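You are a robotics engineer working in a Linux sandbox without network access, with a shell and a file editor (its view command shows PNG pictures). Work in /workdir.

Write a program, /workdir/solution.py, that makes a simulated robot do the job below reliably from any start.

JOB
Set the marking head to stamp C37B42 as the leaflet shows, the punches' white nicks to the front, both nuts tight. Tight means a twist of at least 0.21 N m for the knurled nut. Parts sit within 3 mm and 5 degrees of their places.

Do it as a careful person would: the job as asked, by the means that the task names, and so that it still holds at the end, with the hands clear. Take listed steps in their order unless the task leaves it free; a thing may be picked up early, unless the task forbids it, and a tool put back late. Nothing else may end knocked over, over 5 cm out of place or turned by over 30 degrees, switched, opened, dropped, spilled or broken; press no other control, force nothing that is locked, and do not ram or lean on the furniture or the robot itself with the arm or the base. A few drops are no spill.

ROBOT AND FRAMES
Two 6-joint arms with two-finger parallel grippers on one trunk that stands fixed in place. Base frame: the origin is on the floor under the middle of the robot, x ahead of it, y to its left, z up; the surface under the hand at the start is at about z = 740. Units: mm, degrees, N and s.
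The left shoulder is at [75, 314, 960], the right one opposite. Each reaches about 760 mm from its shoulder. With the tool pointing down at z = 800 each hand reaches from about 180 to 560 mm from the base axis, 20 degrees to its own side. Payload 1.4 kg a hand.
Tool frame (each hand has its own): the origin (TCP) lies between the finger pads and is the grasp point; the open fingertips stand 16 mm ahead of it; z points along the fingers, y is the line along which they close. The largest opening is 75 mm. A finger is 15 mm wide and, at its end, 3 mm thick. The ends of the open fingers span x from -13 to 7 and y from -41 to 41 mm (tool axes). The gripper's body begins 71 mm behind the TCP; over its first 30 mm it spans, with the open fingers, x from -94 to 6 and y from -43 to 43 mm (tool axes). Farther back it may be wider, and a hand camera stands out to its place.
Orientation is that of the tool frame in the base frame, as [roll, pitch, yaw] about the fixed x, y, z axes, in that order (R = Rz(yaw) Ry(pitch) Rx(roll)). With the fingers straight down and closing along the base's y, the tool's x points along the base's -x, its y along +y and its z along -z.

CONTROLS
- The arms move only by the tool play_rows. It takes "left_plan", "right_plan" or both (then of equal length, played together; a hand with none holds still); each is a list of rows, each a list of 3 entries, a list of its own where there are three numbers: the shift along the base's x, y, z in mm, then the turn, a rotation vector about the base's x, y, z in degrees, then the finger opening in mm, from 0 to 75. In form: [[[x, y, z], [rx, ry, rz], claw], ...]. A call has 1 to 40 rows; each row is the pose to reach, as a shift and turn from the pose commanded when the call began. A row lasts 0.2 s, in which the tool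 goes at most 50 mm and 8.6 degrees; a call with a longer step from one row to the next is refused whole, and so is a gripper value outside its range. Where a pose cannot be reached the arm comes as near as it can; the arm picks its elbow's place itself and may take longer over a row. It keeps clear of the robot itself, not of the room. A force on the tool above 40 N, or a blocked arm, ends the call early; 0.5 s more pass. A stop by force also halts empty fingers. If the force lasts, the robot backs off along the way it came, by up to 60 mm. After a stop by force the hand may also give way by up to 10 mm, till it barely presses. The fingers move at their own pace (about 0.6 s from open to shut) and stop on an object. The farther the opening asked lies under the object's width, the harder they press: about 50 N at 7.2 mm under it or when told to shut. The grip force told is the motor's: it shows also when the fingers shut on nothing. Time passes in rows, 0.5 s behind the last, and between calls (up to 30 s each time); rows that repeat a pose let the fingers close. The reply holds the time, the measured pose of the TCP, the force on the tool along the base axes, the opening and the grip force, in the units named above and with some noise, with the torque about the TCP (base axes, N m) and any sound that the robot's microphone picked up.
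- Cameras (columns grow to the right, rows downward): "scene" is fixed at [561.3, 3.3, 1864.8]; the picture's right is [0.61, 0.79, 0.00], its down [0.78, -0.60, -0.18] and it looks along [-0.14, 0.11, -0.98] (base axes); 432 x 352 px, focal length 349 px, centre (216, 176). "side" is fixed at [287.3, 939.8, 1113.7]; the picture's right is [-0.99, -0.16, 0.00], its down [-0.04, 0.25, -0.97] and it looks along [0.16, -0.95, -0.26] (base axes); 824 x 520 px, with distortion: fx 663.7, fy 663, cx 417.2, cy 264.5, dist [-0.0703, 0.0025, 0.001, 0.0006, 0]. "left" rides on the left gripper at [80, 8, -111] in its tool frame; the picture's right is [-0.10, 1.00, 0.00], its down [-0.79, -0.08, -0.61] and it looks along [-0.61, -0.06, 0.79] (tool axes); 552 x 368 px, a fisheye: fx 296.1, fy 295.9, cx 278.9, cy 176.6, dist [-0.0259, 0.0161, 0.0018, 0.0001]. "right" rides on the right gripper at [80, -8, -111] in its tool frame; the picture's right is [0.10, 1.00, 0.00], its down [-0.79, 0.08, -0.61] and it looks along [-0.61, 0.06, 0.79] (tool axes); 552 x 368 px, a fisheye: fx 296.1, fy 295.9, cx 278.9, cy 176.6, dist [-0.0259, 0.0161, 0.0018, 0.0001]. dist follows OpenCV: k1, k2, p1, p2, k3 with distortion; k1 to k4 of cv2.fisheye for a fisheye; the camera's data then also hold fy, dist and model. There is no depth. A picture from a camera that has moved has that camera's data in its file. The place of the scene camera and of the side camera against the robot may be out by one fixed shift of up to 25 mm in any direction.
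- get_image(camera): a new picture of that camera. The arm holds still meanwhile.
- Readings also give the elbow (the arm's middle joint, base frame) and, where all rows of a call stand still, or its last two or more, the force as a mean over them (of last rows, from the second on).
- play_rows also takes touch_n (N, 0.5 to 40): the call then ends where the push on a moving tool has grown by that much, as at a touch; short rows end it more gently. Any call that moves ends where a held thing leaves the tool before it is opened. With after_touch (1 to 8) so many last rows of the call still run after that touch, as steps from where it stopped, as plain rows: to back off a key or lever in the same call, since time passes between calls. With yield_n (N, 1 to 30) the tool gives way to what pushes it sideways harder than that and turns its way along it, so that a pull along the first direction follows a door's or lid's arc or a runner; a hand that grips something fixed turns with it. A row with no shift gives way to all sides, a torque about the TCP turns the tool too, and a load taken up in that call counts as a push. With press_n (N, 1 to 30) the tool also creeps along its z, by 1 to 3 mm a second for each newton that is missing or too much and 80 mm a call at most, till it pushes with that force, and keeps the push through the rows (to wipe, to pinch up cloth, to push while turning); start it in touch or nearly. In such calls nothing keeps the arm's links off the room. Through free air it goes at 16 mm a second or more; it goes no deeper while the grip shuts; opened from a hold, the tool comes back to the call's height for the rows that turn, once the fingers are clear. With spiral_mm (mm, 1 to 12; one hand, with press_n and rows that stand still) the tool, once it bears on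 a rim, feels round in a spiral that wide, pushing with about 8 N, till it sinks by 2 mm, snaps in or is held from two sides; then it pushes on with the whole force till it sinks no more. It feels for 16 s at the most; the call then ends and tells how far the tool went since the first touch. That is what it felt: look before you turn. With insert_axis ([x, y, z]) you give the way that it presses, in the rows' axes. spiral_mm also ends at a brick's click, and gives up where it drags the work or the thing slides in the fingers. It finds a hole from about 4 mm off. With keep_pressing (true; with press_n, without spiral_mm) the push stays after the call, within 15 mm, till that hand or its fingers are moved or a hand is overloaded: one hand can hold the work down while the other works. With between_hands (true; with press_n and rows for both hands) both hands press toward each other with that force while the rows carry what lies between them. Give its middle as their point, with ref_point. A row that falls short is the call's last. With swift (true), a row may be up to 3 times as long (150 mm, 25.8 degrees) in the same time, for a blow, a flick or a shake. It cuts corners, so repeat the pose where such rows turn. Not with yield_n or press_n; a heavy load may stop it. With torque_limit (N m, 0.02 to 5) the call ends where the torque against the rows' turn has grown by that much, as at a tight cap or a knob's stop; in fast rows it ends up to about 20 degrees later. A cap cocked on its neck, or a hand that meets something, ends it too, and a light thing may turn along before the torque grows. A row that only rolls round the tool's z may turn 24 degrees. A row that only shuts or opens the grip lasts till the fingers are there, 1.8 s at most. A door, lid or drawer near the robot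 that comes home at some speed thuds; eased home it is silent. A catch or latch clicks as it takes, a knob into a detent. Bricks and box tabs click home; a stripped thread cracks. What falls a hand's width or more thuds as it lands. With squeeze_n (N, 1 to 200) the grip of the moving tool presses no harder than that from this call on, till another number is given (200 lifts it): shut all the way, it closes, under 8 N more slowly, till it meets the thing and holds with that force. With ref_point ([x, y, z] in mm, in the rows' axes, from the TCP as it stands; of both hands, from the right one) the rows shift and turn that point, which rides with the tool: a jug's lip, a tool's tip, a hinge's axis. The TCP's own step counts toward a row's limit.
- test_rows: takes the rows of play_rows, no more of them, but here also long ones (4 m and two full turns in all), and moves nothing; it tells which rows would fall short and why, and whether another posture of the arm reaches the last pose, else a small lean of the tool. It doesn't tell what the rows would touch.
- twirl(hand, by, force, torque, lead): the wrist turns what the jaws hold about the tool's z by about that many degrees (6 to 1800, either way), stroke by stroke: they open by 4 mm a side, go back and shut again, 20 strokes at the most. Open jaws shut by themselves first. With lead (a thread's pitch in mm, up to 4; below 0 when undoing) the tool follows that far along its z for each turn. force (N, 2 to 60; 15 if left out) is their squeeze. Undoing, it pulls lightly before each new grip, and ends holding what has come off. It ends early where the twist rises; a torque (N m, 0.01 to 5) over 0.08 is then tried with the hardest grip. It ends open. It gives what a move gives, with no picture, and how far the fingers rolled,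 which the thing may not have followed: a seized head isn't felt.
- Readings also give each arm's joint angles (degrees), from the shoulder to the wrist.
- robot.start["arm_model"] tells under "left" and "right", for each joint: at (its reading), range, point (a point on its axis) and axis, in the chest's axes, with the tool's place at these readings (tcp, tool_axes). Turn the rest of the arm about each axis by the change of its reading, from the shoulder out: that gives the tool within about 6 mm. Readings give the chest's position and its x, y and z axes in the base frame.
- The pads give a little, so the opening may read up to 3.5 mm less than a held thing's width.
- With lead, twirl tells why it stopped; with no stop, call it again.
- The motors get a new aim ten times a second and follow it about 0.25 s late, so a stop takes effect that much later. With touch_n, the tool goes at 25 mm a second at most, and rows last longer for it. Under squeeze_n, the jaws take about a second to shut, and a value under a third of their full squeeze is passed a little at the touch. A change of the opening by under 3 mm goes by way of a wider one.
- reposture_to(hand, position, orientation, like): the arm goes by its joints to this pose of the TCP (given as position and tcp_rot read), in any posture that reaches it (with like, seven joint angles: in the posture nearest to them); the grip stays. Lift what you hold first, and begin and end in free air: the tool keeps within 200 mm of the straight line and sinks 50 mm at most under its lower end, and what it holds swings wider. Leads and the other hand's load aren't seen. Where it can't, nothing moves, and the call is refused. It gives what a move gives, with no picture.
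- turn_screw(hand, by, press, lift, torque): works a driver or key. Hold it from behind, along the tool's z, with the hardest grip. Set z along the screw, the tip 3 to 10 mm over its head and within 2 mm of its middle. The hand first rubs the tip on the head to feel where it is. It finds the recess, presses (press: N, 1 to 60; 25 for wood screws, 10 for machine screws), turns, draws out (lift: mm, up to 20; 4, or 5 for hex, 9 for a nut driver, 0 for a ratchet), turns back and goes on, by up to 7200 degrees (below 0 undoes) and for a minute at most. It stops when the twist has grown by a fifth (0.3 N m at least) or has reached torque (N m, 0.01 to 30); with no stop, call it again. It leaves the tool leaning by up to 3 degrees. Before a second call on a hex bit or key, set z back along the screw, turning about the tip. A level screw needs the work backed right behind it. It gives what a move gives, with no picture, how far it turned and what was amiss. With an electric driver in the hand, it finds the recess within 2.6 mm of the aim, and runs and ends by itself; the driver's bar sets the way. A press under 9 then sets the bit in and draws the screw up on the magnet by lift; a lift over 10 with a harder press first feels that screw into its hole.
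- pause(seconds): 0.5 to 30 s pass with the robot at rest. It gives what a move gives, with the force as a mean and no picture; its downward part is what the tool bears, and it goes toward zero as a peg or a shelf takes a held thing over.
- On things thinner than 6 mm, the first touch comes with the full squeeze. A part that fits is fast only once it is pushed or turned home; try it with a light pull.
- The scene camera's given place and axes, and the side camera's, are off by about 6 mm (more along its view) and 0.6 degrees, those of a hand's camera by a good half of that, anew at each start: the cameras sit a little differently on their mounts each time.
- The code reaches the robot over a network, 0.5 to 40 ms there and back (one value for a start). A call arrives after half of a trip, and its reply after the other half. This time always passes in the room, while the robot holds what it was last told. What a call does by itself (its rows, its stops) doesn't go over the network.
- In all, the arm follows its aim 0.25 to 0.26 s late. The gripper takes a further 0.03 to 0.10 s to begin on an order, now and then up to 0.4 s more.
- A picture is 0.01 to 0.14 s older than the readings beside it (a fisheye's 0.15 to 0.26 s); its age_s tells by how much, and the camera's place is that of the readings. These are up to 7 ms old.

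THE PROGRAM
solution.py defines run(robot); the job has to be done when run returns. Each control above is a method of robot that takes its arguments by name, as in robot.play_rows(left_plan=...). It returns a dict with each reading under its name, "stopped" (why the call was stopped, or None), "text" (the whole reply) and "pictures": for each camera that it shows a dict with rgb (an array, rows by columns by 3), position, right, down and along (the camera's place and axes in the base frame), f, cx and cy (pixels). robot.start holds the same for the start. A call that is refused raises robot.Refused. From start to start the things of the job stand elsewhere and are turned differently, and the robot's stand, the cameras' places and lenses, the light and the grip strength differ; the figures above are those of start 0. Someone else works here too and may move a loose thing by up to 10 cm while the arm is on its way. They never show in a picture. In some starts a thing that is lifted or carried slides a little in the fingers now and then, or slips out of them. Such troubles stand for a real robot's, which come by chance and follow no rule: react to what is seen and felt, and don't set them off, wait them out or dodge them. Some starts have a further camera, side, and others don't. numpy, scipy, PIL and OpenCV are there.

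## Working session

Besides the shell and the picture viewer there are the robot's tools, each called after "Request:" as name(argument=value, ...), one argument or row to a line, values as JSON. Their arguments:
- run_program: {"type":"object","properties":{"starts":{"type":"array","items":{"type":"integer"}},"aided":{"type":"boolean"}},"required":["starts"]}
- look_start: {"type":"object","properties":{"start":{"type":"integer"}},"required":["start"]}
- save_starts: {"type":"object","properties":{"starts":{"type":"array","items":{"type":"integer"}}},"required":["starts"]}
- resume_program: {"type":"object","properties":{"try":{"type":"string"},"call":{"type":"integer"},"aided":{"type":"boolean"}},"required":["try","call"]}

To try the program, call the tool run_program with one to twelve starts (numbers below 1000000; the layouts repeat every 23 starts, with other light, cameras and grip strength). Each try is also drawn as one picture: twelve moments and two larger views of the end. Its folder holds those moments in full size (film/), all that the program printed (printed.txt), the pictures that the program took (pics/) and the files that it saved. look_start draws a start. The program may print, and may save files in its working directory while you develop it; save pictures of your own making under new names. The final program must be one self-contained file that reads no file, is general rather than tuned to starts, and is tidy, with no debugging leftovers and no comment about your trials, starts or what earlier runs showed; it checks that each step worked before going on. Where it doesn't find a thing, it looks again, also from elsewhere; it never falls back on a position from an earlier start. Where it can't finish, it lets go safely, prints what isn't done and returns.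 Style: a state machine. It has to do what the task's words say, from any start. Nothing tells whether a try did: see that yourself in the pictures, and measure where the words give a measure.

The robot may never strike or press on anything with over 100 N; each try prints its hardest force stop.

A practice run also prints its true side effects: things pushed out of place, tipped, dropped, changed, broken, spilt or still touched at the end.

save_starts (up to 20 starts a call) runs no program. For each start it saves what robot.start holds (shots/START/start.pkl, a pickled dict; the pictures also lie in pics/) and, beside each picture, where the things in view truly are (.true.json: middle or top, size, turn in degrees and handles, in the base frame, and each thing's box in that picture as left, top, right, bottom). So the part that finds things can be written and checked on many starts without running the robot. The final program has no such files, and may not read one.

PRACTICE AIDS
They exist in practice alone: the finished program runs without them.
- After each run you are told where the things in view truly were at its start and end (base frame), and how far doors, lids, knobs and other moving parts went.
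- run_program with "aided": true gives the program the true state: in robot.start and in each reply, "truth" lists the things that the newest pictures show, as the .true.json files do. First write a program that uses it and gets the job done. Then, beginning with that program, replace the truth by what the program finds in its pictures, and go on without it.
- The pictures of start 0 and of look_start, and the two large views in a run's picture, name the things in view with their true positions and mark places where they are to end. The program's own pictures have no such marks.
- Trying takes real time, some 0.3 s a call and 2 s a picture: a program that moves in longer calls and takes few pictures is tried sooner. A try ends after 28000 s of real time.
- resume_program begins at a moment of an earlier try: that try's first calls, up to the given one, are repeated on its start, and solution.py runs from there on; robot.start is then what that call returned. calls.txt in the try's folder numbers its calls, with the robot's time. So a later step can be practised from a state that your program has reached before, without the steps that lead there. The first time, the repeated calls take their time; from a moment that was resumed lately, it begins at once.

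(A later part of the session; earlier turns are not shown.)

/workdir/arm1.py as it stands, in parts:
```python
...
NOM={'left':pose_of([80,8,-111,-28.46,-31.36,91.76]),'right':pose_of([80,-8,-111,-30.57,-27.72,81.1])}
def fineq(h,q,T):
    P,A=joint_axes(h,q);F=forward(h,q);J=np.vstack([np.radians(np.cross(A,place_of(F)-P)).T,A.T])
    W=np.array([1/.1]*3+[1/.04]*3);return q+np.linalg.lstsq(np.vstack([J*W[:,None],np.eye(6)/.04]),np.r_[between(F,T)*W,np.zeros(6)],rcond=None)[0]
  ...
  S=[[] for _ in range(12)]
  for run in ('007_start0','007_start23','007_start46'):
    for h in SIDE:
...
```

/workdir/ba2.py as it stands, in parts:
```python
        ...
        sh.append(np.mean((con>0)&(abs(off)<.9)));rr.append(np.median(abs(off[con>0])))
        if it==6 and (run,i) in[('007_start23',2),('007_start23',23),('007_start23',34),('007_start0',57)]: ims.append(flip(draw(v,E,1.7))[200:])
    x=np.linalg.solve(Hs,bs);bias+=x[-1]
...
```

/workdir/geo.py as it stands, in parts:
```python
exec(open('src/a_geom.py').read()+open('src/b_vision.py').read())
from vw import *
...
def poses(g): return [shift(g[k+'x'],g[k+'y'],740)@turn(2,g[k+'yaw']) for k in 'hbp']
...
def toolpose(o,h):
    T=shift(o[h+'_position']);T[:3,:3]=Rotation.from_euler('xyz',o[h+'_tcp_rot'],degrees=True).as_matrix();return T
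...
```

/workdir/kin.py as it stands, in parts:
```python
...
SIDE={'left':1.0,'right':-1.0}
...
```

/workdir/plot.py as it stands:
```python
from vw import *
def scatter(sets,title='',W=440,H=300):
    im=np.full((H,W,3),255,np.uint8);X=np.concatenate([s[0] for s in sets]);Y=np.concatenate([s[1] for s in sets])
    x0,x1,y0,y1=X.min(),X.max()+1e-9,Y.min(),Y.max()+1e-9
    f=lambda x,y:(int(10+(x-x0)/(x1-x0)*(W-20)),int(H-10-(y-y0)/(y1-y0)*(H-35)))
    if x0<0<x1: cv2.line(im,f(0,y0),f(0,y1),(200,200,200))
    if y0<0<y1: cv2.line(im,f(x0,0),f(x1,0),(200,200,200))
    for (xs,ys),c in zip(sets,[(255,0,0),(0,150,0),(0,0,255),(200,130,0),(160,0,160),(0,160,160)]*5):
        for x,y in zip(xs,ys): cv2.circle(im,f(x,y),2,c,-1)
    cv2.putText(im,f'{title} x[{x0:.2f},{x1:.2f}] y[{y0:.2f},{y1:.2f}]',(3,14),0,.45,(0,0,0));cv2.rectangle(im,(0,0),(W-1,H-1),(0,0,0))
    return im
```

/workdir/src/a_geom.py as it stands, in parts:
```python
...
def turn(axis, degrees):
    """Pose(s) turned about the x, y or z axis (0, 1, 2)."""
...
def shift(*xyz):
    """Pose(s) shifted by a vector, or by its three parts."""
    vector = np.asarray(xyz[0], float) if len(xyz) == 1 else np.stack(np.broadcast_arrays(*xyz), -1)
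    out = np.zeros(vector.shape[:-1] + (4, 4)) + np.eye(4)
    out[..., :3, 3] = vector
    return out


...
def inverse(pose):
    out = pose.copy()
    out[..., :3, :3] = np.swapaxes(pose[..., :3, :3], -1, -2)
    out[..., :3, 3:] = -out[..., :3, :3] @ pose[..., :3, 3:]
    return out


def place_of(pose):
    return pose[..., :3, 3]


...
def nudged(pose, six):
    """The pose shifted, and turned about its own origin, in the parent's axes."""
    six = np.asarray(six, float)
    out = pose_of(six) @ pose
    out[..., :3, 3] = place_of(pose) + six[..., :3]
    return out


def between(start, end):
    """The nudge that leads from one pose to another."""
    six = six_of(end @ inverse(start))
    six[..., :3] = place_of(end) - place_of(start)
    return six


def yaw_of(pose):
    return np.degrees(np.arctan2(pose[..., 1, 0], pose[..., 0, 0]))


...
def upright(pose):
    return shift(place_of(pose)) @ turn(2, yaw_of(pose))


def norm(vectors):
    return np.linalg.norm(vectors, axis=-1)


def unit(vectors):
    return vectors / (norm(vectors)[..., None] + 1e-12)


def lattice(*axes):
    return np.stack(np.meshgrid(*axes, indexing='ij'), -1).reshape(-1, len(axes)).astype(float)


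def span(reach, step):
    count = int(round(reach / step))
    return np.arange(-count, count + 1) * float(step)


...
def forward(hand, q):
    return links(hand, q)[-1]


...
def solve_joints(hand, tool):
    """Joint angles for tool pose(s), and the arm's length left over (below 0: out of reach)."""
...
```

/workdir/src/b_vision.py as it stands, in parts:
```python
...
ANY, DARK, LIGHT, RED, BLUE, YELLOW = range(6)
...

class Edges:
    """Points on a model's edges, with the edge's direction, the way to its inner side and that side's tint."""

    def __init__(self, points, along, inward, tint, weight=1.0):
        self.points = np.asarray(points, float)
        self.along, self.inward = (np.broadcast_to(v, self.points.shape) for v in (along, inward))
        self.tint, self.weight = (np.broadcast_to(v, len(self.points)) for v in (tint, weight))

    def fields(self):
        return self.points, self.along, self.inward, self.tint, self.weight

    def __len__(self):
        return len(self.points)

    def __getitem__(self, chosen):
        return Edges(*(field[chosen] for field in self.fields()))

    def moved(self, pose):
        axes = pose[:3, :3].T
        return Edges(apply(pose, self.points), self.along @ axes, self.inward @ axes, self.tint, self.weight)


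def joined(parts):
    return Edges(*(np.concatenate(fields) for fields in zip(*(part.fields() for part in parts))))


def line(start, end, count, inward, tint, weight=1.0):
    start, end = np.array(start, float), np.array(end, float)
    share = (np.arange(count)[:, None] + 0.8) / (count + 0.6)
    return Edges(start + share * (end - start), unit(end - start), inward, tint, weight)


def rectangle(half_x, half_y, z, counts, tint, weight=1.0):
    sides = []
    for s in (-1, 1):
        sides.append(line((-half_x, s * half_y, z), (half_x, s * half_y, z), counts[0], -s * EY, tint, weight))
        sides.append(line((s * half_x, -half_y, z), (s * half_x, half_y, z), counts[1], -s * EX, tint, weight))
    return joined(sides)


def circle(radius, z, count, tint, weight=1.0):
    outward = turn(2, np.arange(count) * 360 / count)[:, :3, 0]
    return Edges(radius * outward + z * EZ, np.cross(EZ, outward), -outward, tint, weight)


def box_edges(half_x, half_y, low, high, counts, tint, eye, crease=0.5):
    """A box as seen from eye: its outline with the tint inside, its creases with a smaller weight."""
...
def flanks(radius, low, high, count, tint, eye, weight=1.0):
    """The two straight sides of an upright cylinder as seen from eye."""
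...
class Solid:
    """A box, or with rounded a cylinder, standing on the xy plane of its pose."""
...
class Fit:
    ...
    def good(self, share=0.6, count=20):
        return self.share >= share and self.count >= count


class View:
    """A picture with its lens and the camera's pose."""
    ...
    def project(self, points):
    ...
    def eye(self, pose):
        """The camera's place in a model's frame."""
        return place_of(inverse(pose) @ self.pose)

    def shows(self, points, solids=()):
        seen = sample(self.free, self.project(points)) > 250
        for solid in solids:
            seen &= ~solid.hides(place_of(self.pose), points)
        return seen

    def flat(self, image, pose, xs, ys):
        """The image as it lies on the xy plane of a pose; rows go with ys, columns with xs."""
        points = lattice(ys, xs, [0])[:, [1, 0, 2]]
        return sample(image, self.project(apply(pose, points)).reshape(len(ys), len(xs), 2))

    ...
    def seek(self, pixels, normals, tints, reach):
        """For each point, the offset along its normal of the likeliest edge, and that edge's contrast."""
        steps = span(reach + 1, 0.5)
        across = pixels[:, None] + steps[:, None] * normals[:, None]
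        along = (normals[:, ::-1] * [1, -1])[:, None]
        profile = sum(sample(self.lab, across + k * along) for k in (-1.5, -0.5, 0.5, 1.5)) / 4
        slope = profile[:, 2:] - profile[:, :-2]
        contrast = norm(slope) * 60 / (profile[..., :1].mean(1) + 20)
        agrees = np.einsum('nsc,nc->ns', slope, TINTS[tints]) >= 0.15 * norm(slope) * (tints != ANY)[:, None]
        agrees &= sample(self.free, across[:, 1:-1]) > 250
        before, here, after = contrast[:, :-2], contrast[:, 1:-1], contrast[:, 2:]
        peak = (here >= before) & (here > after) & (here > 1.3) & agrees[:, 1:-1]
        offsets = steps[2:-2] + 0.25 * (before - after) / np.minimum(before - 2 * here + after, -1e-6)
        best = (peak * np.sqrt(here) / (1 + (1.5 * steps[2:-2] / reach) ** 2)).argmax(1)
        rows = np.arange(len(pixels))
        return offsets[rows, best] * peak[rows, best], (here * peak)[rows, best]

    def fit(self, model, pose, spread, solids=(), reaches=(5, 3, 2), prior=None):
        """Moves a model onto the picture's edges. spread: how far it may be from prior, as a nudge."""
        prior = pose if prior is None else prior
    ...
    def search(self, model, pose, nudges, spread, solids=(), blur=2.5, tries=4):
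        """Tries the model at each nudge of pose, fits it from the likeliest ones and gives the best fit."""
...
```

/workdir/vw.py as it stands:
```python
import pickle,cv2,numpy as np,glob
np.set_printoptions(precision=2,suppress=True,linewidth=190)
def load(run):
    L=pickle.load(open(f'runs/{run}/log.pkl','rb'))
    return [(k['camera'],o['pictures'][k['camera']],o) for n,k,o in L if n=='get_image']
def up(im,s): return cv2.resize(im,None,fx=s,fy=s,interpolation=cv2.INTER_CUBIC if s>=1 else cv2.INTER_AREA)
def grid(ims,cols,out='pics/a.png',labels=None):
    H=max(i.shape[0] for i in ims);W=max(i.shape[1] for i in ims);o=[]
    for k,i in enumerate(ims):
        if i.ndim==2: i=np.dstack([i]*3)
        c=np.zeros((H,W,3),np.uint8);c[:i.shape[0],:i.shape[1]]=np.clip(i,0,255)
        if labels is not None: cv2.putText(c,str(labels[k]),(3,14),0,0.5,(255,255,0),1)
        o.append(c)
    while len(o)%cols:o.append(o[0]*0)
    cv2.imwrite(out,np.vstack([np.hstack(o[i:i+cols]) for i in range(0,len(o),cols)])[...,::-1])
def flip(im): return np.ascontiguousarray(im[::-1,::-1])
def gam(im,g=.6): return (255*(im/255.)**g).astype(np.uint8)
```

View /workdir/pics/a.png

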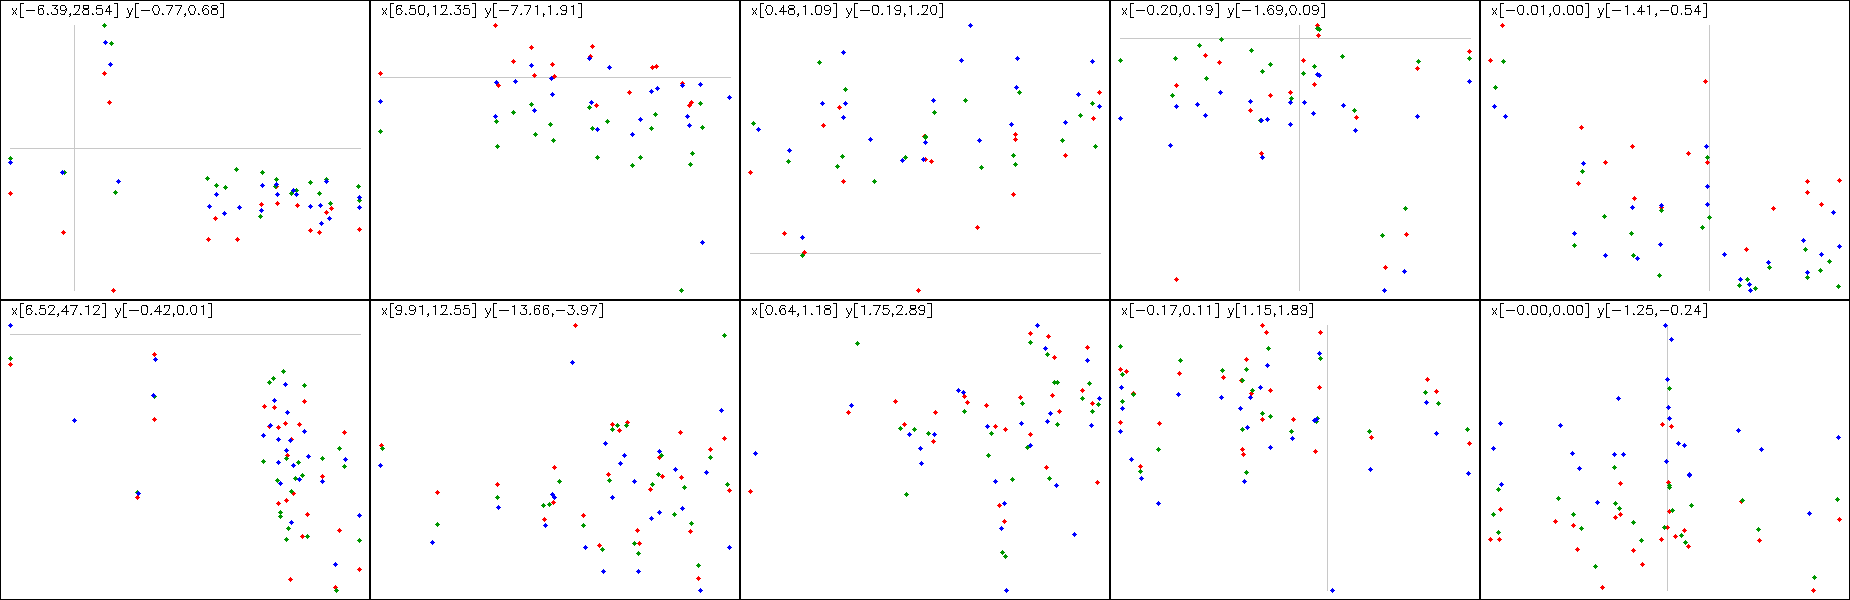

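```bash
cd /workdir; cat > t.py <<'E'
from arm1 import *
run='007_start23'
for h in SIDE:
    d=[x for x in D if x[0]==run and x[2]==h]
    for x in d:
        if np.sqrt(np.diag(x[7]))[:3].max()>1: continue
        q=fineq(h,x[6],x[5]);T=x[3]@inverse(NOM[h]);dq=solve_joints(h,T)[0]-q
        print(x[1],np.round(q).astype(int),between(forward(h,q),T).round(1),np.sqrt(np.diag(x[7]))[:3].max().round(1))
E
python t.py
```

```text
0 [ 26  41  80  21  89 -14] [ 0.2  5.1 -4.6  0.9  0.3 -0.8] 0.5
3 [ 25  37  84  27  87 -10] [ 0.1  4.4 -4.3  0.8  0.4 -0.9] 0.6
4 [ 28  61  30  72 117  48] [-1.9  3.9 -3.2  0.8  0.8 -0.9] 1.0
5 [24 53 53 49 98 26] [-1.9  4.3 -4.7  0.9  0.6 -1. ] 0.4
6 [15 38 71 44 84 -4] [-1.3  4.1 -3.1  0.6  0.4 -0.8] 0.8
7 [ 13  22 101  20  70 -12] [-0.6  3.  -4.2  0.5 -0.  -0.7] 0.5
8 [25 56 42 64 89 35] [-2.   4.  -4.2  0.8  0.5 -0.9] 0.5
9 [ 19  28  95  26  90 -16] [ 0.3  4.6 -3.3  0.4  0.2 -0.9] 0.5
10 [ 20  36  80  36 104   4] [-1.4  4.1 -3.1  0.7  0.5 -1. ] 0.5
12 [16 30 82 44 96 26] [-2.9  2.8 -3.8  0.6  0.5 -1. ] 0.4
13 [ 19  57  42  60 104  11] [-1.8  4.  -2.1  0.6  0.4 -1. ] 0.9
14 [ 14  31  87  38  64 -26] [-0.1  3.1 -3.4  0.2  0.  -0.6] 0.5
16 [22 56 37 71 88 16] [-1.   4.7 -9.1  0.8  0.6 -0.8] 0.5
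18 [22 42 75 26 96  4] [-1.1  4.7 -4.4  0.9  0.5 -0.9] 0.8
20 [ 20  49  59  58 108  32] [-2.6  3.6 -2.5  0.5  0.7 -1. ] 0.4
21 [ 28  49  58  61 102  29] [-1.6  5.3 -3.   0.7  0.6 -0.9] 0.3
22 [ 3 40 84 42 77 13] [-0.9 -7.3 -2.6 -0.9 -0.2 -1.5] 0.3
23 [  4  28 106  14  78  13] [-2.8 -6.9 -3.  -0.7  0.3 -1.8] 0.2
24 [  4  27 107  23 110  40] [-3.   1.9 -3.1  0.2  0.8 -0.9] 0.4
25 [ -6  32  99  32  81 -25] [-0.3  1.1 -2.4 -0.2  0.2 -0.9] 0.4
26 [ -1  16 136 -11  97   8] [-1.4  1.2 -3.5  0.3  0.6 -1. ] 0.4
32 [ 45  51  54  32 102  14] [  0.9  -8.1 -11.7  -3.4   0.9  -0.3] 1.0
33 [39 49 66 25 76 -3] [  2.2  -8.8 -11.8  -3.2   0.9  -0.4] 0.5
34 [39 52 52 48 99  9] [-0.4 -9.1 -7.4 -3.3  1.  -0.1] 0.3
35 [ 45  51  53  43 114  30] [ 0.4 -8.8 -9.5 -3.5  0.9 -0.2] 0.4
37 [ 43  55  53  37 116  30] [ 0.3 -8.4 -9.3 -3.4  1.1 -0.3] 0.4
38 [38 40 74 26 92  2] [  0.9  -9.  -10.   -3.2   1.   -0.4] 0.6
39 [41 56 44 49 98  6] [  0.8 -10.1  -8.4  -3.3   0.9  -0.2] 0.4
40 [ 41  57  47  40 117  35] [-0.7 -7.8 -9.7 -3.3  1.  -0.3] 0.6
41 [39 55 45 47 92 12] [ 0.5 -9.5 -9.4 -3.3  0.9 -0.3] 0.4
42 [38 61 32 62 97 21] [ -2.6  -9.2 -10.5  -3.4   1.3   0.1] 0.4
43 [ 47  57  51  29 101  17] [  2.   -9.4 -12.5  -3.5   0.8  -0.3] 0.4
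44 [40 36 82 18 95 12] [  0.8  -8.2 -11.   -3.2   1.   -0.4] 0.4
45 [36 47 69 21 98 15] [  0.1  -8.2 -11.   -3.1   1.3  -0.5] 0.4
46 [ 37  44  65  34 104  31] [ -0.8  -7.4 -10.2  -3.2   1.3  -0.3] 0.6
47 [38 44 64 32 91  1] [  0.8  -8.4 -10.3  -3.2   1.2  -0.4] 0.9
48 [39 52 53 36 78 -1] [  2.   -9.3 -11.9  -3.3   1.   -0.4] 0.8
49 [40 57 46 37 99 13] [  0.4  -9.  -11.   -3.4   1.1  -0.4] 0.9
50 [ 44  47  73  21 114  16] [ 1.7 -9.5 -9.6 -3.4  1.  -0.4] 0.3
51 [38 66 28 57 99 -1] [ -1.6 -11.2  -4.1  -3.1   0.8  -0.2] 0.5
52 [ 37  62  38  43 109  27] [-1.9 -8.3 -9.6 -3.1  1.1 -0.3] 0.7
53 [ 40  62  42  47 115  34] [-0.5 -9.  -8.6 -3.3  1.2 -0.2] 0.3
57 [  7  54  71  19  72 -23] [-1.6 -5.2 -7.4 -1.9  1.8 -0.5] 0.6
58 [ 23  55  70  18 111  26] [-2.4 -6.4 -7.4 -2.4  1.6 -0.2] 0.9
60 [ 21  41 101  -2  85  -7] [-0.8 -7.8 -8.2 -2.6  1.6 -0.5] 0.4
```

```bash
cd /workdir; cat > t.py <<'E'
from arm1 import *
L=pickle.load(open('runs/007_start23/log.pkl','rb'))
n=-1;C=None
for i,(nm,k,o) in enumerate(L):
    if nm=='reposture_to' and k['hand']=='left':
        C=shift(k['position']);C[:3,:3]=Rotation.from_euler('xyz',k['orientation'],degrees=True).as_matrix()
    if nm=='get_image': n+=1
    if 'left_plan' in k:
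        r=k['left_plan'][-1];C=nudged(C,r[0]+r[1])
        if 18<n<28: print(n+1,len(k['left_plan']),o['time'],o['left_position'],o['left_tcp_rot'],o['left_joint angles'],between(C,toolpose(o,'left')),o['left_force'])
E
python t.py
```

```text
20 12 64.3 [533.1, 157.7, 870.7] [172.0, 21.4, -167.4] [20.2, 49.4, 0.0, 58.9, 57.8, 108.3, 32.1] [-1.62  0.31 -1.45  0.03  0.23  0.04] [-3.0, 0.0, -1.2]
21 9 66.6 [489.2, 82.3, 871.8] [175.1, 15.6, -179.2] [28.5, 49.2, 0.0, 58.3, 61.2, 101.8, 28.8] [-1.9   1.19 -2.13  0.03  0.35  0.13] [0.2, -0.3, -1.1]
22 13 69.7 [502.5, 227.6, 842.3] [-163.5, 11.6, -169.7] [3.1, 39.7, 0.0, 83.5, 41.7, 76.6, 13.5] [ 22.5  -96.4   -7.7  -15.6   -4.69  -4.78] [7.1, -22.5, -7.1]
23 10 72.3 [504.3, 227.2, 842.6] [-160.9, 28.0, -169.1] [3.7, 28.1, 0.0, 106.1, 14.2, 78.2, 13.2] [  4.3  -96.8    2.6  -16.77  -1.37 -10.35] [3.4, -18.3, -4.2]
24 11 75.0 [480.5, 299.8, 830.1] [-179.4, 29.9, -139.7] [4.1, 27.4, 0.0, 107.3, 22.6, 110.0, 40.3] [ 0.5  -0.2   0.1  -0.46 -0.26  0.  ] [2.0, 0.4, -0.1]
25 15 78.5 [478.8, 340.1, 827.6] [-179.9, 19.7, 160.0] [-6.4, 32.1, 0.0, 98.6, 31.6, 81.3, -25.0] [-1.2   0.1  -2.4   0.01  0.31 -0.03] [2.7, -0.4, 0.0]
26 12 81.5 [437.4, 319.5, 812.3] [-180.0, 39.3, -168.2] [-0.9, 15.9, 0.0, 135.9, -10.6, 96.9, 8.4] [-2.6  -0.5  -2.7  -0.14  0.68 -0.2 ] [-2.0, -0.1, -1.2]
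27 12 84.4 [399.9, 300.8, 947.4] [-179.9, 9.8, -180.0] [-0.2, 15.7, 0.0, 93.2, 61.4, 89.8, -0.2] [-0.1   0.8  -2.6  -0.1   0.2  -0.02] [-0.3, -0.4, 0.5]
27 4 85.9 [399.0, 301.0, 947.6] [-179.8, 9.5, 180.0] [-0.2, 15.7, 0.0, 93.2, 61.6, 89.8, -0.2] [-1.    1.   -2.4  -0.2   0.5  -0.03] [-1.3, 0.4, -0.8]
28 4 87.5 [400.0, 300.4, 947.8] [-179.9, 9.8, 179.9] [-0.1, 15.6, 0.0, 93.2, 61.4, 89.8, -0.2] [ 0.    0.4  -2.2  -0.1   0.2  -0.12] [2.1, -0.6, 1.0]
```

```bash
cd /workdir; cat > t.py <<'E'
from geo import *
D={(d[0],d[1]):d for d in pickle.load(open('ba2.pkl','rb'))};g=pickle.load(open('g.pkl','rb'));H,B,Pl=poses(g)
PP={r:load(r) for r in('007_start0','007_start23','007_start46')}
def cut(run,i,T,face=False,top=False,s=8,n=56):
    v=View(PP[run][i][1]);v.pose=D[run,i][3]
    if face: e=v.eye(T);T=T@turn(2,np.degrees(np.arctan2(e[1],e[0]))+90);print(np.degrees(np.arctan2(e[2],norm(e[:2]))),norm(e))
    xs=np.arange(n*s)/s-n/2;ys=(n/2 if top else n-8)-np.arange(n*s)/s
    im=gam(v.flat(v.rgb,T if top else T@turn(0,90),xs,ys),.7).copy()
    for k in range(-20,50,10):
        for m in range(-20,50,10): cv2.drawMarker(im,(int((k-xs[0])*s),int((ys[0]-m)*s)),(0,255,255) if k or m else (255,0,255),0,7)
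    return im
a,b,c=PP
ims=[cut(b,26,B@shift(0,-36,8)),cut(b,23,B@shift(40,16,8)),cut(b,25,B@shift(0,-26,52),top=True),cut(a,34,B@shift(88,-26,8)@turn(2,90)),
cut(a,60,shift(520,-105,740),True),cut(a,51,shift(600,47.4,740),True),cut(b,23,H@shift(-82,0,66),True),cut(a,34,H@shift(82,0,66),True)]
grid(ims,4)
E
python t.py
```

```text
32.99141823312688 154.46304977560362
46.2427984204197 272.4220081541919
31.37795045641653 166.4401373539562
50.320705119502065 186.6609541239415
```

View /workdir/pics/a.png

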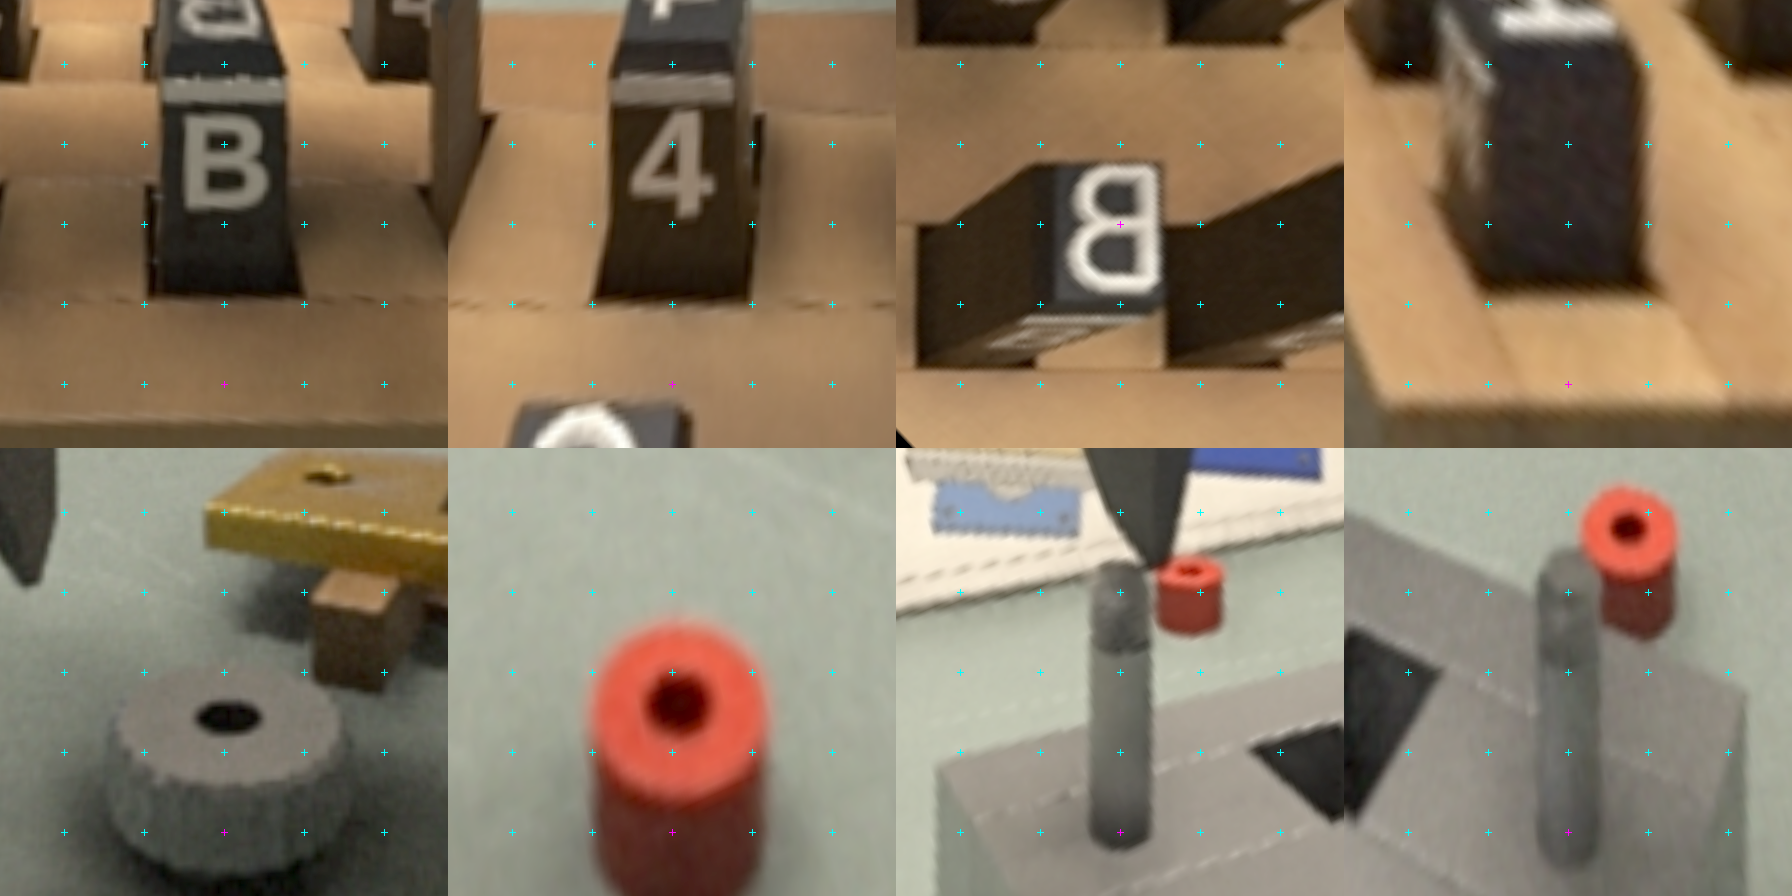

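```bash
cd /workdir; python - <<'E'
s=open('src/b_vision.py').read()
s=s.replace("""        rows = np.arange(len(pixels))
        return offsets[rows, best] * peak[rows, best], (here * peak)[rows, best]
""","""        rows = np.arange(len(pixels))
        outer, inner = (profile[rows, (best + 2 + k).clip(0, len(steps) - 1), 0] for k in (-4, 4))
        glare = GLARE * (inner - outer) / (inner + outer + 1)
        return (offsets[rows, best] + glare) * peak[rows, best], (here * peak)[rows, best]
""")
s=s.replace("""

class Edges:""","""GLARE = 0.58  # pixels by which a bright area spreads over a black one


class Edges:""",1).replace("float)\nGLARE","float)\nGLARE")
open('src/b_vision.py','w').write(s)
E
cat > src/c_parts.py <<'E'
# --------------------------------------------------------------- the parts
# A part's frame lies in the middle of its underside, x along its length to the
# robot's right, y away from the robot. Models take the camera's place in that frame.

CODE = 'C37B42'
TABLE = 740.0
HEAD_TOP = 65.9
POCKET_DEPTH = 20.0
POCKETS = [shift((2.5 - i) * 19.6, 0, HEAD_TOP) for i in range(len(CODE))]  # from right to left
STUDS = [shift(82, 0, HEAD_TOP), shift(-82, 0, HEAD_TOP)]
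STUD_HEIGHT = 32.0
BLOCK_DEPTH = 12.0
BLOCK_PLACES = [shift(x, y, 8) for y in (-26, 26) for x in span(80, 40)]
REST_HEIGHT = 14.0
PUNCH_HEIGHT, SLEEVE_HEIGHT, PLATE_HEIGHT, NUT_HEIGHT = 44.0, 16.0, 8.0, 14.6
LEAFLET_LEAN = turn(0, 60)


def head_model(eye, filled=0):
    parts = [box_edges(98, 26, 34.4, HEAD_TOP, (24, 8, 4), ANY, eye),
             box_edges(74.3, 60, 0, 11.6, (14, 12, 2), BLUE, eye)]
    parts += [rectangle(8.4, 10.4, 0, (4, 4), DARK).moved(pocket) for pocket in POCKETS[filled:]]
    parts += [flanks(4, 0, 29, 8, ANY, eye - place_of(stud)).moved(stud) for stud in STUDS]
    return joined(parts)


def block_model(eye):
    return joined([box_edges(105, 55, 0, 20, (24, 12, 3), YELLOW, eye)]
                  + [rectangle(10, 12, BLOCK_DEPTH, (4, 3), DARK).moved(place) for place in BLOCK_PLACES])


def punch_model(eye):
    body = box_edges(8, 10, 0, 39, (5, 3, 14), DARK, eye, crease=0)
    return joined([body[body.points[:, 2] < 38.9],
                   line((-7, -10, 35.5), (7, -10, 35.5), 5, EZ, LIGHT),
                   line((-7, -10, 38.5), (7, -10, 38.5), 5, -EZ, LIGHT)])


def plate_model(eye):
    return joined([box_edges(98, 24, 0, PLATE_HEIGHT, (30, 8, 1), YELLOW, eye, crease=0.3),
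                   rectangle(58.8, 12, PLATE_HEIGHT, (20, 4), ANY)]
                  + [circle(4.5, PLATE_HEIGHT, 12, DARK).moved(shift(x, 0, 0)) for x in (-82, 82)])


def ring_model(eye, radius, bore, low, high, bevel, tint):
    top, foot = circle(radius - bevel, high, 36, tint), circle(radius, low, 36, tint)
    near = top.inward @ unit(eye * [1, 1, 0]) < 0
    return joined([top[~near], circle(radius - bevel, high, 36, ANY, 0.5)[near], foot[near],
                   circle(bore, high, 14, DARK), flanks(radius, low, high - bevel, 7, tint, eye)])


def sleeve_model(eye):
    return ring_model(eye, 11, 4.4, 0, SLEEVE_HEIGHT, 0, RED)


def nut_model(eye):
    return ring_model(eye, 14.9, 4.1, 4, NUT_HEIGHT, 0.8, ANY)


def leaflet_model(eye):
    return rectangle(210, 150, 0, (50, 36), LIGHT).moved(LEAFLET_LEAN @ shift(0, 150, 0))


MODELS = {'head': head_model, 'block': block_model, 'punch': punch_model, 'plate': plate_model,
          'sleeve': sleeve_model, 'nut': nut_model, 'leaflet': leaflet_model}


def solids_of(kind, pose):
    if kind == 'head':
        return ([Solid(pose, 98, 26, 34.4, HEAD_TOP), Solid(pose, 74.3, 60, 0, 11.6), Solid(pose, 22, 22, 0, 40, True)]
                + [Solid(pose @ stud, 4, 4, -2, STUD_HEIGHT, True) for stud in STUDS])
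    if kind == 'rest':
        return [Solid(pose, 74, 6, 0, 8)] + [Solid(pose @ shift(x, 0, 0), 6, 36, 0, REST_HEIGHT) for x in (-68, 68)]
    if kind == 'leaflet':
        return [Solid(pose @ LEAFLET_LEAN @ shift(0, 150, 0), 210, 150, -40, 0),
                Solid(pose @ shift(0, 100, 0), 210, 100, -10, 3)]
    sizes = {'block': (105, 55, 0, 20), 'punch': (8, 10, 0, 43), 'plate': (98, 24, 0, PLATE_HEIGHT),
             'sleeve': (11, 11, 0, SLEEVE_HEIGHT, True), 'nut': (15, 15, 3, NUT_HEIGHT, True)}
    return [Solid(pose, *sizes[kind])]


# --------------------------------------------------- finding parts on the bench

BENCH_X, BENCH_Y = (220, 860), (-620, 540)


def lying(kind, x, y, yaw=-90.0):
    return shift(x, y, TABLE + REST_HEIGHT * (kind == 'plate')) @ turn(2, yaw)


class BenchMap:
    """A view spread out on the bench, with its colours as log ratios to the bench's own."""

    def __init__(self, view, height, step, solids):
        self.step = step
        self.xs, self.ys = np.arange(*BENCH_X, step), np.arange(*BENCH_Y, step)
        coarse = np.linspace(*BENCH_Y, 290), np.linspace(*BENCH_X, 160)
        seen = view.shows(lattice(coarse[0][:145], coarse[1], [TABLE + height])[:, [1, 0, 2]], solids), \
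            view.shows(lattice(coarse[0][145:], coarse[1], [TABLE + height])[:, [1, 0, 2]], solids)
        self.seen = cv2.resize(np.uint8(seen).reshape(290, 160), (len(self.xs), len(self.ys))) > 0
        colour = np.log(view.flat(np.float32(view.rgb), shift(0, 0, TABLE + height), self.xs, self.ys) + 12)
        greenish = self.seen & (2 * colour[..., 1] - colour[..., 0] - colour[..., 2] > 0.06)
        colour -= np.median(colour[greenish] if greenish.any() else colour.reshape(-1, 3), axis=0)
        self.light = colour.mean(2)
        self.red, self.blue = colour[..., 0] - colour[..., 1], colour[..., 2] - colour[..., 1]

    def response(self, image, inside, around):
        return cv2.filter2D(np.float32(image), -1, np.float32(inside / inside.sum() - around / around.sum()))

    def bar_response(self, image, half_x, half_y, yaw):
        x, y = np.meshgrid(*[span(135, self.step)] * 2)
        local = np.abs(np.stack([x, y], -1) @ turn(2, yaw)[:2, :2])
        beyond = (local - [half_x, half_y]).max(-1)
        return self.response(image * self.seen, beyond < 0, (beyond > 3) & (beyond < 15))

    def disc_response(self, image, inner, outer):
        radius = np.hypot(*np.meshgrid(*[span(max(inner + outer), self.step)] * 2))
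        return self.response(image, *((radius >= low) & (radius <= high) for low, high in (inner, outer)))

    def peaks(self, response, least, apart, count):
        response = np.where(self.seen, response, -np.inf)
        for _ in range(count):
            row, column = np.unravel_index(response.argmax(), response.shape)
            if response[row, column] < least:
                return
            yield row, column
            response[np.hypot(self.ys[:, None] - self.ys[row], self.xs - self.xs[column]) < apart] = -np.inf


def ramp(values, low, high):
    return np.clip((values - low) / (high - low), 0, 1)


LYING_SPREAD = (15, 15, 0.5, 0.2, 0.2, 8)


def spot_leaflet(view):
    fit = view.search(leaflet_model, lying('leaflet', 780, -30),
                      lattice(span(140, 10), span(300, 12), [0], [0], [0], span(24, 3)), LYING_SPREAD, tries=8)
    return fit.pose if fit.good(0.4, 40) else None


def spot_bar(view, kind, solids):
    """The pose of the head, the block or the plate anywhere on the bench, or None."""
    bench = BenchMap(view, 18, 4, solids)
    if kind == 'head':
        image, half = ramp(bench.blue, 0.12, 0.3), (80, 64)
    elif kind == 'block':
        image, half = ramp(bench.red, 0.12, 0.28) * (bench.blue < 0.1), (105, 55)
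    else:
        image, half = ramp(bench.red - bench.blue, 0.2, 0.7) * ramp(-bench.blue, 0.05, 0.3), (98, 24)
    yaws = np.arange(-175, 0, 10)
    responses = np.array([bench.bar_response(image, *half, yaw) for yaw in yaws])
    nudges = lattice(span(24, 4), span(24, 4), [0], [0], [0], span(24 if kind == 'head' else 9, 3))
    best, best_merit = None, 0.0
    for row, column in bench.peaks(responses.max(0), 0.1, 70, 3):
        guess = lying(kind, bench.xs[column], bench.ys[row], yaws[responses[:, row, column].argmax()])
        fit = view.search(MODELS[kind], guess, nudges, LYING_SPREAD, solids, blur=1.5)
        merit = fit.share * responses[:, row, column].max()
        if fit.good(0.35, 40) and merit > best_merit:
            best, best_merit = upright(fit.pose), merit
    return best


def spot_rings(view, kind, solids):
    """The poses of what looks like sleeves or nuts anywhere on the bench, the likeliest first."""
    bench = BenchMap(view, 13, 2, solids)
    plain = -bench.disc_response(np.hypot(bench.red, bench.blue) < 0.09, (0, 1), (22, 30)) \
        + (np.hypot(bench.red, bench.blue) < 0.09)
    if kind == 'sleeve':
        redness = ramp(bench.red + np.minimum(bench.blue, 0), 0.15, 0.6)
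        response, least = bench.disc_response(redness, (0, 10), (17, 24)), 0.15
    else:
        grey = bench.disc_response((bench.red + bench.blue).clip(-0.3, 0.3), (0, 13), (19, 26))
        coloured = cv2.blur(np.abs(bench.red - bench.blue), (11, 11))
        hole = bench.disc_response(bench.light, (7, 11), (0, 3.5))
        response, least = np.sqrt(grey.clip(0) * hole.clip(0, 0.5)) * (coloured < 0.25), 0.06
    return [lying(kind, bench.xs[column], bench.ys[row])
            for row, column in bench.peaks(response * ramp(plain, 0.1, 0.45), least, 24, 4)]


E
cat > lib.py <<'E'
import glob as _g
exec(''.join(open(f).read() for f in sorted(_g.glob('/workdir/src/*.py'))))
from vw import *
def draw(v,E,s=2,im=None,col=(255,0,255)):
    im=up(v.rgb,s) if im is None else im
    for u in v.project(E.points): cv2.circle(im,tuple(np.int32(((u+.5)*s-.5)*16).tolist()),14,col,-1,cv2.LINE_AA,4)
    return im
def truth(i):
    import json
    return json.load(open(f'shots/{i}/pics/000_scene.true.json'))['things']
def start(i): return pickle.load(open(f'shots/{i}/start.pkl','rb'))
E
cat > scene_test.py <<'E'
from lib import *
import time,sys
out={};t0=time.time()
for i in range(int(sys.argv[1]),int(sys.argv[2])):
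    v=View(start(i)['pictures']['scene']);T=truth(i);N={t['name']:t for t in T}
    r={'leaflet':spot_leaflet(v)};S=solids_of('leaflet',r['leaflet']) if r['leaflet'] is not None else []
    for k in('head','block','plate'):
        r[k]=spot_bar(v,k,S)
        if r[k] is not None:S+=solids_of(k,r[k])
    if r['plate'] is not None:S+=solids_of('rest',r['plate']@shift(0,0,-14))
    b=(np.array(N['letter b punch']['centre'])+N['figure three punch']['centre'])[:2]/2
    eb=r['block'][:2,3]-b;ep=r['plate'][:2,3]-N['stripper plate']['centre'][:2] if r['plate'] is not None else eb*np.nan;e=np.nanmean([eb,ep],0)
    s=''
    for k,n in(('sleeve','buffer sleeve'),('nut','knurled nut')):
        s+=f' {k[0]}'+str([int(min(norm(p[:2,3]-e-t['centre'][:2]) for t in T if t['name']==n)) for p in spot_rings(v,k,S)])
    f=lambda p:None if p is None else np.int_(np.round(np.r_[p[:2,3]-e,yaw_of(p)]))
    out[i]=dict(head=f(r['head']),leaflet=f(r['leaflet']))
    print(i,'H',f(r['head']),'L',f(r['leaflet']),eb.round(),ep.round(),int(yaw_of(r['block'])-N['letter b punch']['yaw']),s)
print(time.time()-t0);pickle.dump(out,open('scene.pkl','wb'))
E
python scene_test.py 0 40
```

```text
0 H [504 101 -90] L [736  60 -89] [20. -2.] [21. -9.] 0  s[2, 1] n[3, 3, 173, 270]
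1 H [505  -1 -90] L [ 703 -103  -96] [-14.  22.] [-13.  21.] 0  s[0, 2] n[67, 110, 2, 0]
2 H [504 100 -90] L [705  10 -84] [-8. -9.] [ -7. -15.] 0  s[1, 3] n[6, 5, 237, 163]
3 H [504   2 -90] L [711  56 -85] [ -0. -10.] [ -4. -16.] 0  s[6, 4] n[3, 4, 186, 129]
4 H [505  -1 -90] L [727  37 -90] [21.  1.] [25.  1.] 0  s[1, 2] n[88, 3, 1, 104]
5 H [505 -99 -90] L [722 -23 -88] [ 8. 20.] [ 8. 13.] 0  s[1, 2] n[90, 166, 5, 4]
6 H [504 -49 -90] L [ 715 -139  -89] [-24.   4.] [-25.  -2.] 0  s[3, 1] n[3, 2, 222, 185]
7 H [504  51 -90] L [700   3 -81] [ 3. -9.] [  9. -17.] 0  s[1, 3] n[46, 3, 5, 156]
8 H [506  -1 -90] L [724  -4 -86] [-20.   4.] [-20.   6.] 0  s[0, 0] n[2, 2, 91, 208]
9 H [505  50 -90] L [718 106 -91] [-13. -10.] [-11.  -9.] 0  s[0, 1] n[1, 159, 220, 3]
10 H [500 -95 -90] L [719  -1 -91] [ 19. -28.] [ 32. -39.] 0  s[9, 9] n[5, 923, 854, 861]
11 H [506   0 -90] L [720  43 -91] [-6. 16.] [-8. 17.] 0  s[2, 2] n[1, 1, 227, 111]
12 H [505   0 -90] L [683 121 -84] [ 8. -4.] [ 9. -5.] 0  s[1, 2] n[0, 56, 0, 391]
13 H [505 -50 -90] L [ 716 -124  -89] [14.  2.] [16. -2.] 0  s[1, 0] n[1, 5, 107, 113]
14 H [505   0 -90] L [710 -25 -85] [-3. 11.] [-3. 12.] 0  s[0, 1] n[113, 1, 177, 215]
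15 H [505   0 -90] L [706 -57 -85] [11. 11.] [11.  6.] 0  s[4, 1] n[3, 6, 110, 247]
16 H [505   1 -90] L [664 -89 -87] [25.  1.] [22. -4.] 0  s[1, 1] n[96, 1, 2, 75]
17 H [505   1 -90] L [732  62 -90] [-14.   6.] [-13.   7.] 0  s[2, 2] n[82, 181, 1, 1]
18 H [505 101 -90] L [732 178 -90] [12.  7.] [10.  8.] 0  s[2, 1] n[1, 1, 90, 139]
19 H [555   0 -90] L [757  70 -96] [ 9. -3.] [13. -2.] 0  s[0, 2] n[3, 117, 4, 96]
20 H [505   0 -91] L [678 -47 -96] [-13. -18.] [-15. -26.] 0  s[5, 2] n[3, 70, 6, 96]
21 H [505   0 -91] L [728  56 -94] [ 9. 11.] [5. 8.] 0  s[0, 5] n[1, 2, 122, 757]
22 H [555 -99 -90] L [ 761 -141  -87] [ -2. -22.] [  1. -25.] 0  s[0] n[920, 0, 3, 174]
23 H [505 101 -91] L [733  59 -89] [ 6. 20.] [ 4. 14.] 0  s[3, 2] n[3, 3, 167, 238]
24 H [503  -2 -89] L [ 702 -111  -95] [12. 16.] [14.  7.] 0  s[5, 2] n[5, 4, 126, 161]
25 H [506 100 -90] L [704   6 -84] [-9. 17.] [-7. 20.] 0  s[2, 2] n[4, 173, 137, 387]
26 H [506   0 -90] L [707  50 -85] [-4. -7.] [-7. -6.] 0  s[1, 1] n[1, 1, 184, 149]
27 H [505   0 -89] L [729  43 -91] [ 12. -13.] [ 17. -16.] 0  s[1, 2] n[2, 3, 87, 91]
28 H [ 504 -100  -90] L [720 -25 -89] [ 23. -14.] [ 23. -21.] 0  s[1, 1] n[3, 3, 91, 169]
29 H [505 -49 -90] L [ 717 -140  -89] [ 9. -5.] [ 8. -8.] 0  s[2, 2] n[200, 1, 1, 71]
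30 H [504  50 -90] L [695  -1 -82] [-21.   2.] [-27.  -6.] 0  s[4, 2] n[6, 7, 45, 160]
31 H [505  -2 -90] L [711  -5 -87] [-10.   8.] [-9.  0.] 0  s[0, 3] n[5, 85, 270, 180]
32 H [505  50 -90] L [721 106 -91] [ 4. 13.] [ 5. 13.] 0  s[1, 0] n[159, 2, 3, 219]
33 H [ 505 -100  -89] L [723  -4 -90] [-22.  -2.] [-16.  -5.] 0  s[2, 1] n[4, 863, 916, 928]
34 H [505   2 -90] L [724  51 -90] [ 7. -3.] [ 15. -12.] 0  s[1, 5] n[9, 8, 105, 178]
35 H [505   1 -90] L [682 121 -84] [ -1. -14.] [ -1. -19.] 0  s[4, 2] n[4, 96, 56, 227]
36 H [506 -51 -90] L [ 713 -115  -91] [-11.  24.] [-14.  21.] 0  s[1, 1] n[2, 1, 103, 243]
37 H [505  -1 -90] L [709 -26 -86] [  1. -11.] [  1. -11.] 0  s[1, 1] n[116, 0, 179, 1]
38 H [506   0 -89] L [688 -59 -84] [-7.  2.] [-3. -1.] 0  s[4, 2] n[5, 6, 110, 243]
39 H [505   0 -90] L [665 -88 -86] [ 3. 18.] [ 8. 17.] 0  s[0, 2] n[3, 4, 84, 80]
50.13315796852112
```

```bash
cd /workdir; cat > t.py <<'E'
from lib import *
SC=pickle.load(open('scene.pkl','rb'))
th=np.arange(0,80,2.5)
def ok(h,T):
    q,m=solve_joints(h,T);return (m>8)&(q>JOINT_LOW+6).all(-1)&(q<JOINT_HIGH-6).all(-1)
def need(h,obj,yaw,z,up=35):
    G=shift(0,0,z)@turn(2,90+yaw)@turn(1,-th)@TOOL_DOWN@shift(0,0,-8)
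    g=ok(h,obj@G)&ok(h,shift(0,0,up)@obj@G)
    return int(th[g.argmax()]) if g.any() else 99
NM=dict(zip('C37B42',['letter c','figure three','figure seven','letter b','figure four','figure two']))
for i in range(23):
    N={t['name']:t for t in truth(i)};H=lying('head',*SC[i]['head'])
    L=lambda t:shift(*t['centre'][:2],t['foot_top_z'][0])@turn(2,t['yaw'])
    s=''
    for h in ('left','right') if i in(5,10,22) else('left',):
        s+=' '+h[0]+' '+' '.join(f"{need(h,L(N[NM[c]+' punch']),0,36)}/{need(h,H@POCKETS[k],0,20)}" for k,c in enumerate(CODE))
    ys=np.arange(-180,180,10)
    s+=' | plate '+' '.join(f"{need('right',L(N['stripper plate']),y,6)}/{need('right',H@shift(0,0,82),y,6)}" for y in(90,-90,0))
    s+=' | stud '+' '.join(str([min(need(h,H@st,y,32,25) for y in ys) for h in SIDE]) for st in STUDS)
    print(i,SC[i]['head'][:2],s)
E
python t.py
```

```text
0 [504 101]  l 0/12 0/10 0/7 0/5 0/5 0/2 | plate 99/42 99/99 22/40 | stud [15, 20] [0, 45]
1 [505  -1]  l 7/27 15/25 0/22 5/17 20/15 15/12 | plate 99/25 99/99 12/20 | stud [30, 0] [0, 30]
2 [504 100]  l 0/12 0/10 0/7 0/5 0/5 0/2 | plate 99/42 99/99 20/40 | stud [15, 20] [0, 45]
3 [504   2]  l 0/27 0/25 0/20 0/17 0/15 0/12 | plate 99/25 99/99 22/20 | stud [30, 0] [0, 30]
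4 [505  -1]  l 0/27 0/25 0/22 0/17 0/15 0/12 | plate 99/25 99/99 17/20 | stud [30, 0] [0, 30]
5 [505 -99]  l 0/52 5/47 0/42 0/37 7/32 2/27 r 40/2 62/5 99/5 50/7 52/10 99/12 | plate 99/2 99/0 25/7 | stud [45, 0] [20, 17]
6 [504 -49]  l 5/40 12/35 0/30 2/27 17/22 10/20 | plate 99/15 30/99 20/12 | stud [37, 0] [15, 22]
7 [504  51]  l 0/20 10/17 0/12 0/10 12/10 7/7 | plate 20/35 0/99 15/30 | stud [22, 15] [0, 37]
8 [506  -1]  l 0/30 0/25 0/22 0/20 0/15 0/12 | plate 99/25 99/99 17/20 | stud [30, 0] [0, 30]
9 [505  50]  l 0/20 0/17 0/15 0/12 0/10 0/7 | plate 99/35 99/99 17/30 | stud [22, 15] [0, 37]
10 [500 -95]  l 0/50 2/45 0/40 0/35 10/30 0/27 r 35/2 52/2 52/5 40/7 47/10 57/12 | plate 27/2 99/0 20/7 | stud [42, 0] [20, 15]
11 [506   0]  l 0/27 0/25 0/22 0/17 0/15 0/12 | plate 99/25 99/99 20/20 | stud [30, 0] [0, 30]
12 [505   0]  l 0/27 0/25 0/22 0/17 0/15 0/12 | plate 99/25 99/99 15/20 | stud [30, 0] [0, 30]
13 [505 -50]  l 0/40 0/35 0/30 0/27 0/22 0/20 | plate 99/15 99/99 22/12 | stud [37, 0] [15, 22]
14 [505   0]  l 0/27 0/25 0/22 0/17 0/15 0/12 | plate 30/25 99/99 17/20 | stud [30, 0] [0, 30]
15 [505   0]  l 0/27 0/25 0/22 0/17 0/15 0/12 | plate 37/25 99/99 22/20 | stud [30, 0] [0, 30]
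16 [505   1]  l 0/27 0/25 0/22 0/17 0/15 0/12 | plate 99/25 99/99 12/20 | stud [30, 0] [0, 30]
17 [505   1]  l 0/27 0/25 0/22 0/17 0/15 2/12 | plate 99/25 99/99 15/20 | stud [30, 0] [0, 30]
18 [505 101]  l 0/12 12/10 20/7 0/5 7/5 20/2 | plate 99/42 99/99 27/40 | stud [17, 20] [0, 45]
19 [555   0]  l 0/37 0/35 0/32 0/30 7/27 0/25 | plate 99/45 99/99 30/30 | stud [37, 20] [20, 37]
20 [505   0]  l 0/27 0/25 0/22 0/17 0/15 0/12 | plate 22/25 99/99 15/20 | stud [30, 0] [0, 30]
21 [505   0]  l 0/27 0/25 0/22 0/17 0/15 0/12 | plate 99/25 45/99 20/20 | stud [30, 0] [0, 30]
22 [555 -99]  l 12/62 12/57 0/52 2/47 22/42 5/40 r 30/15 45/15 40/17 32/20 42/22 47/22 | plate 99/30 99/99 35/17 | stud [55, 0] [30, 25]
```

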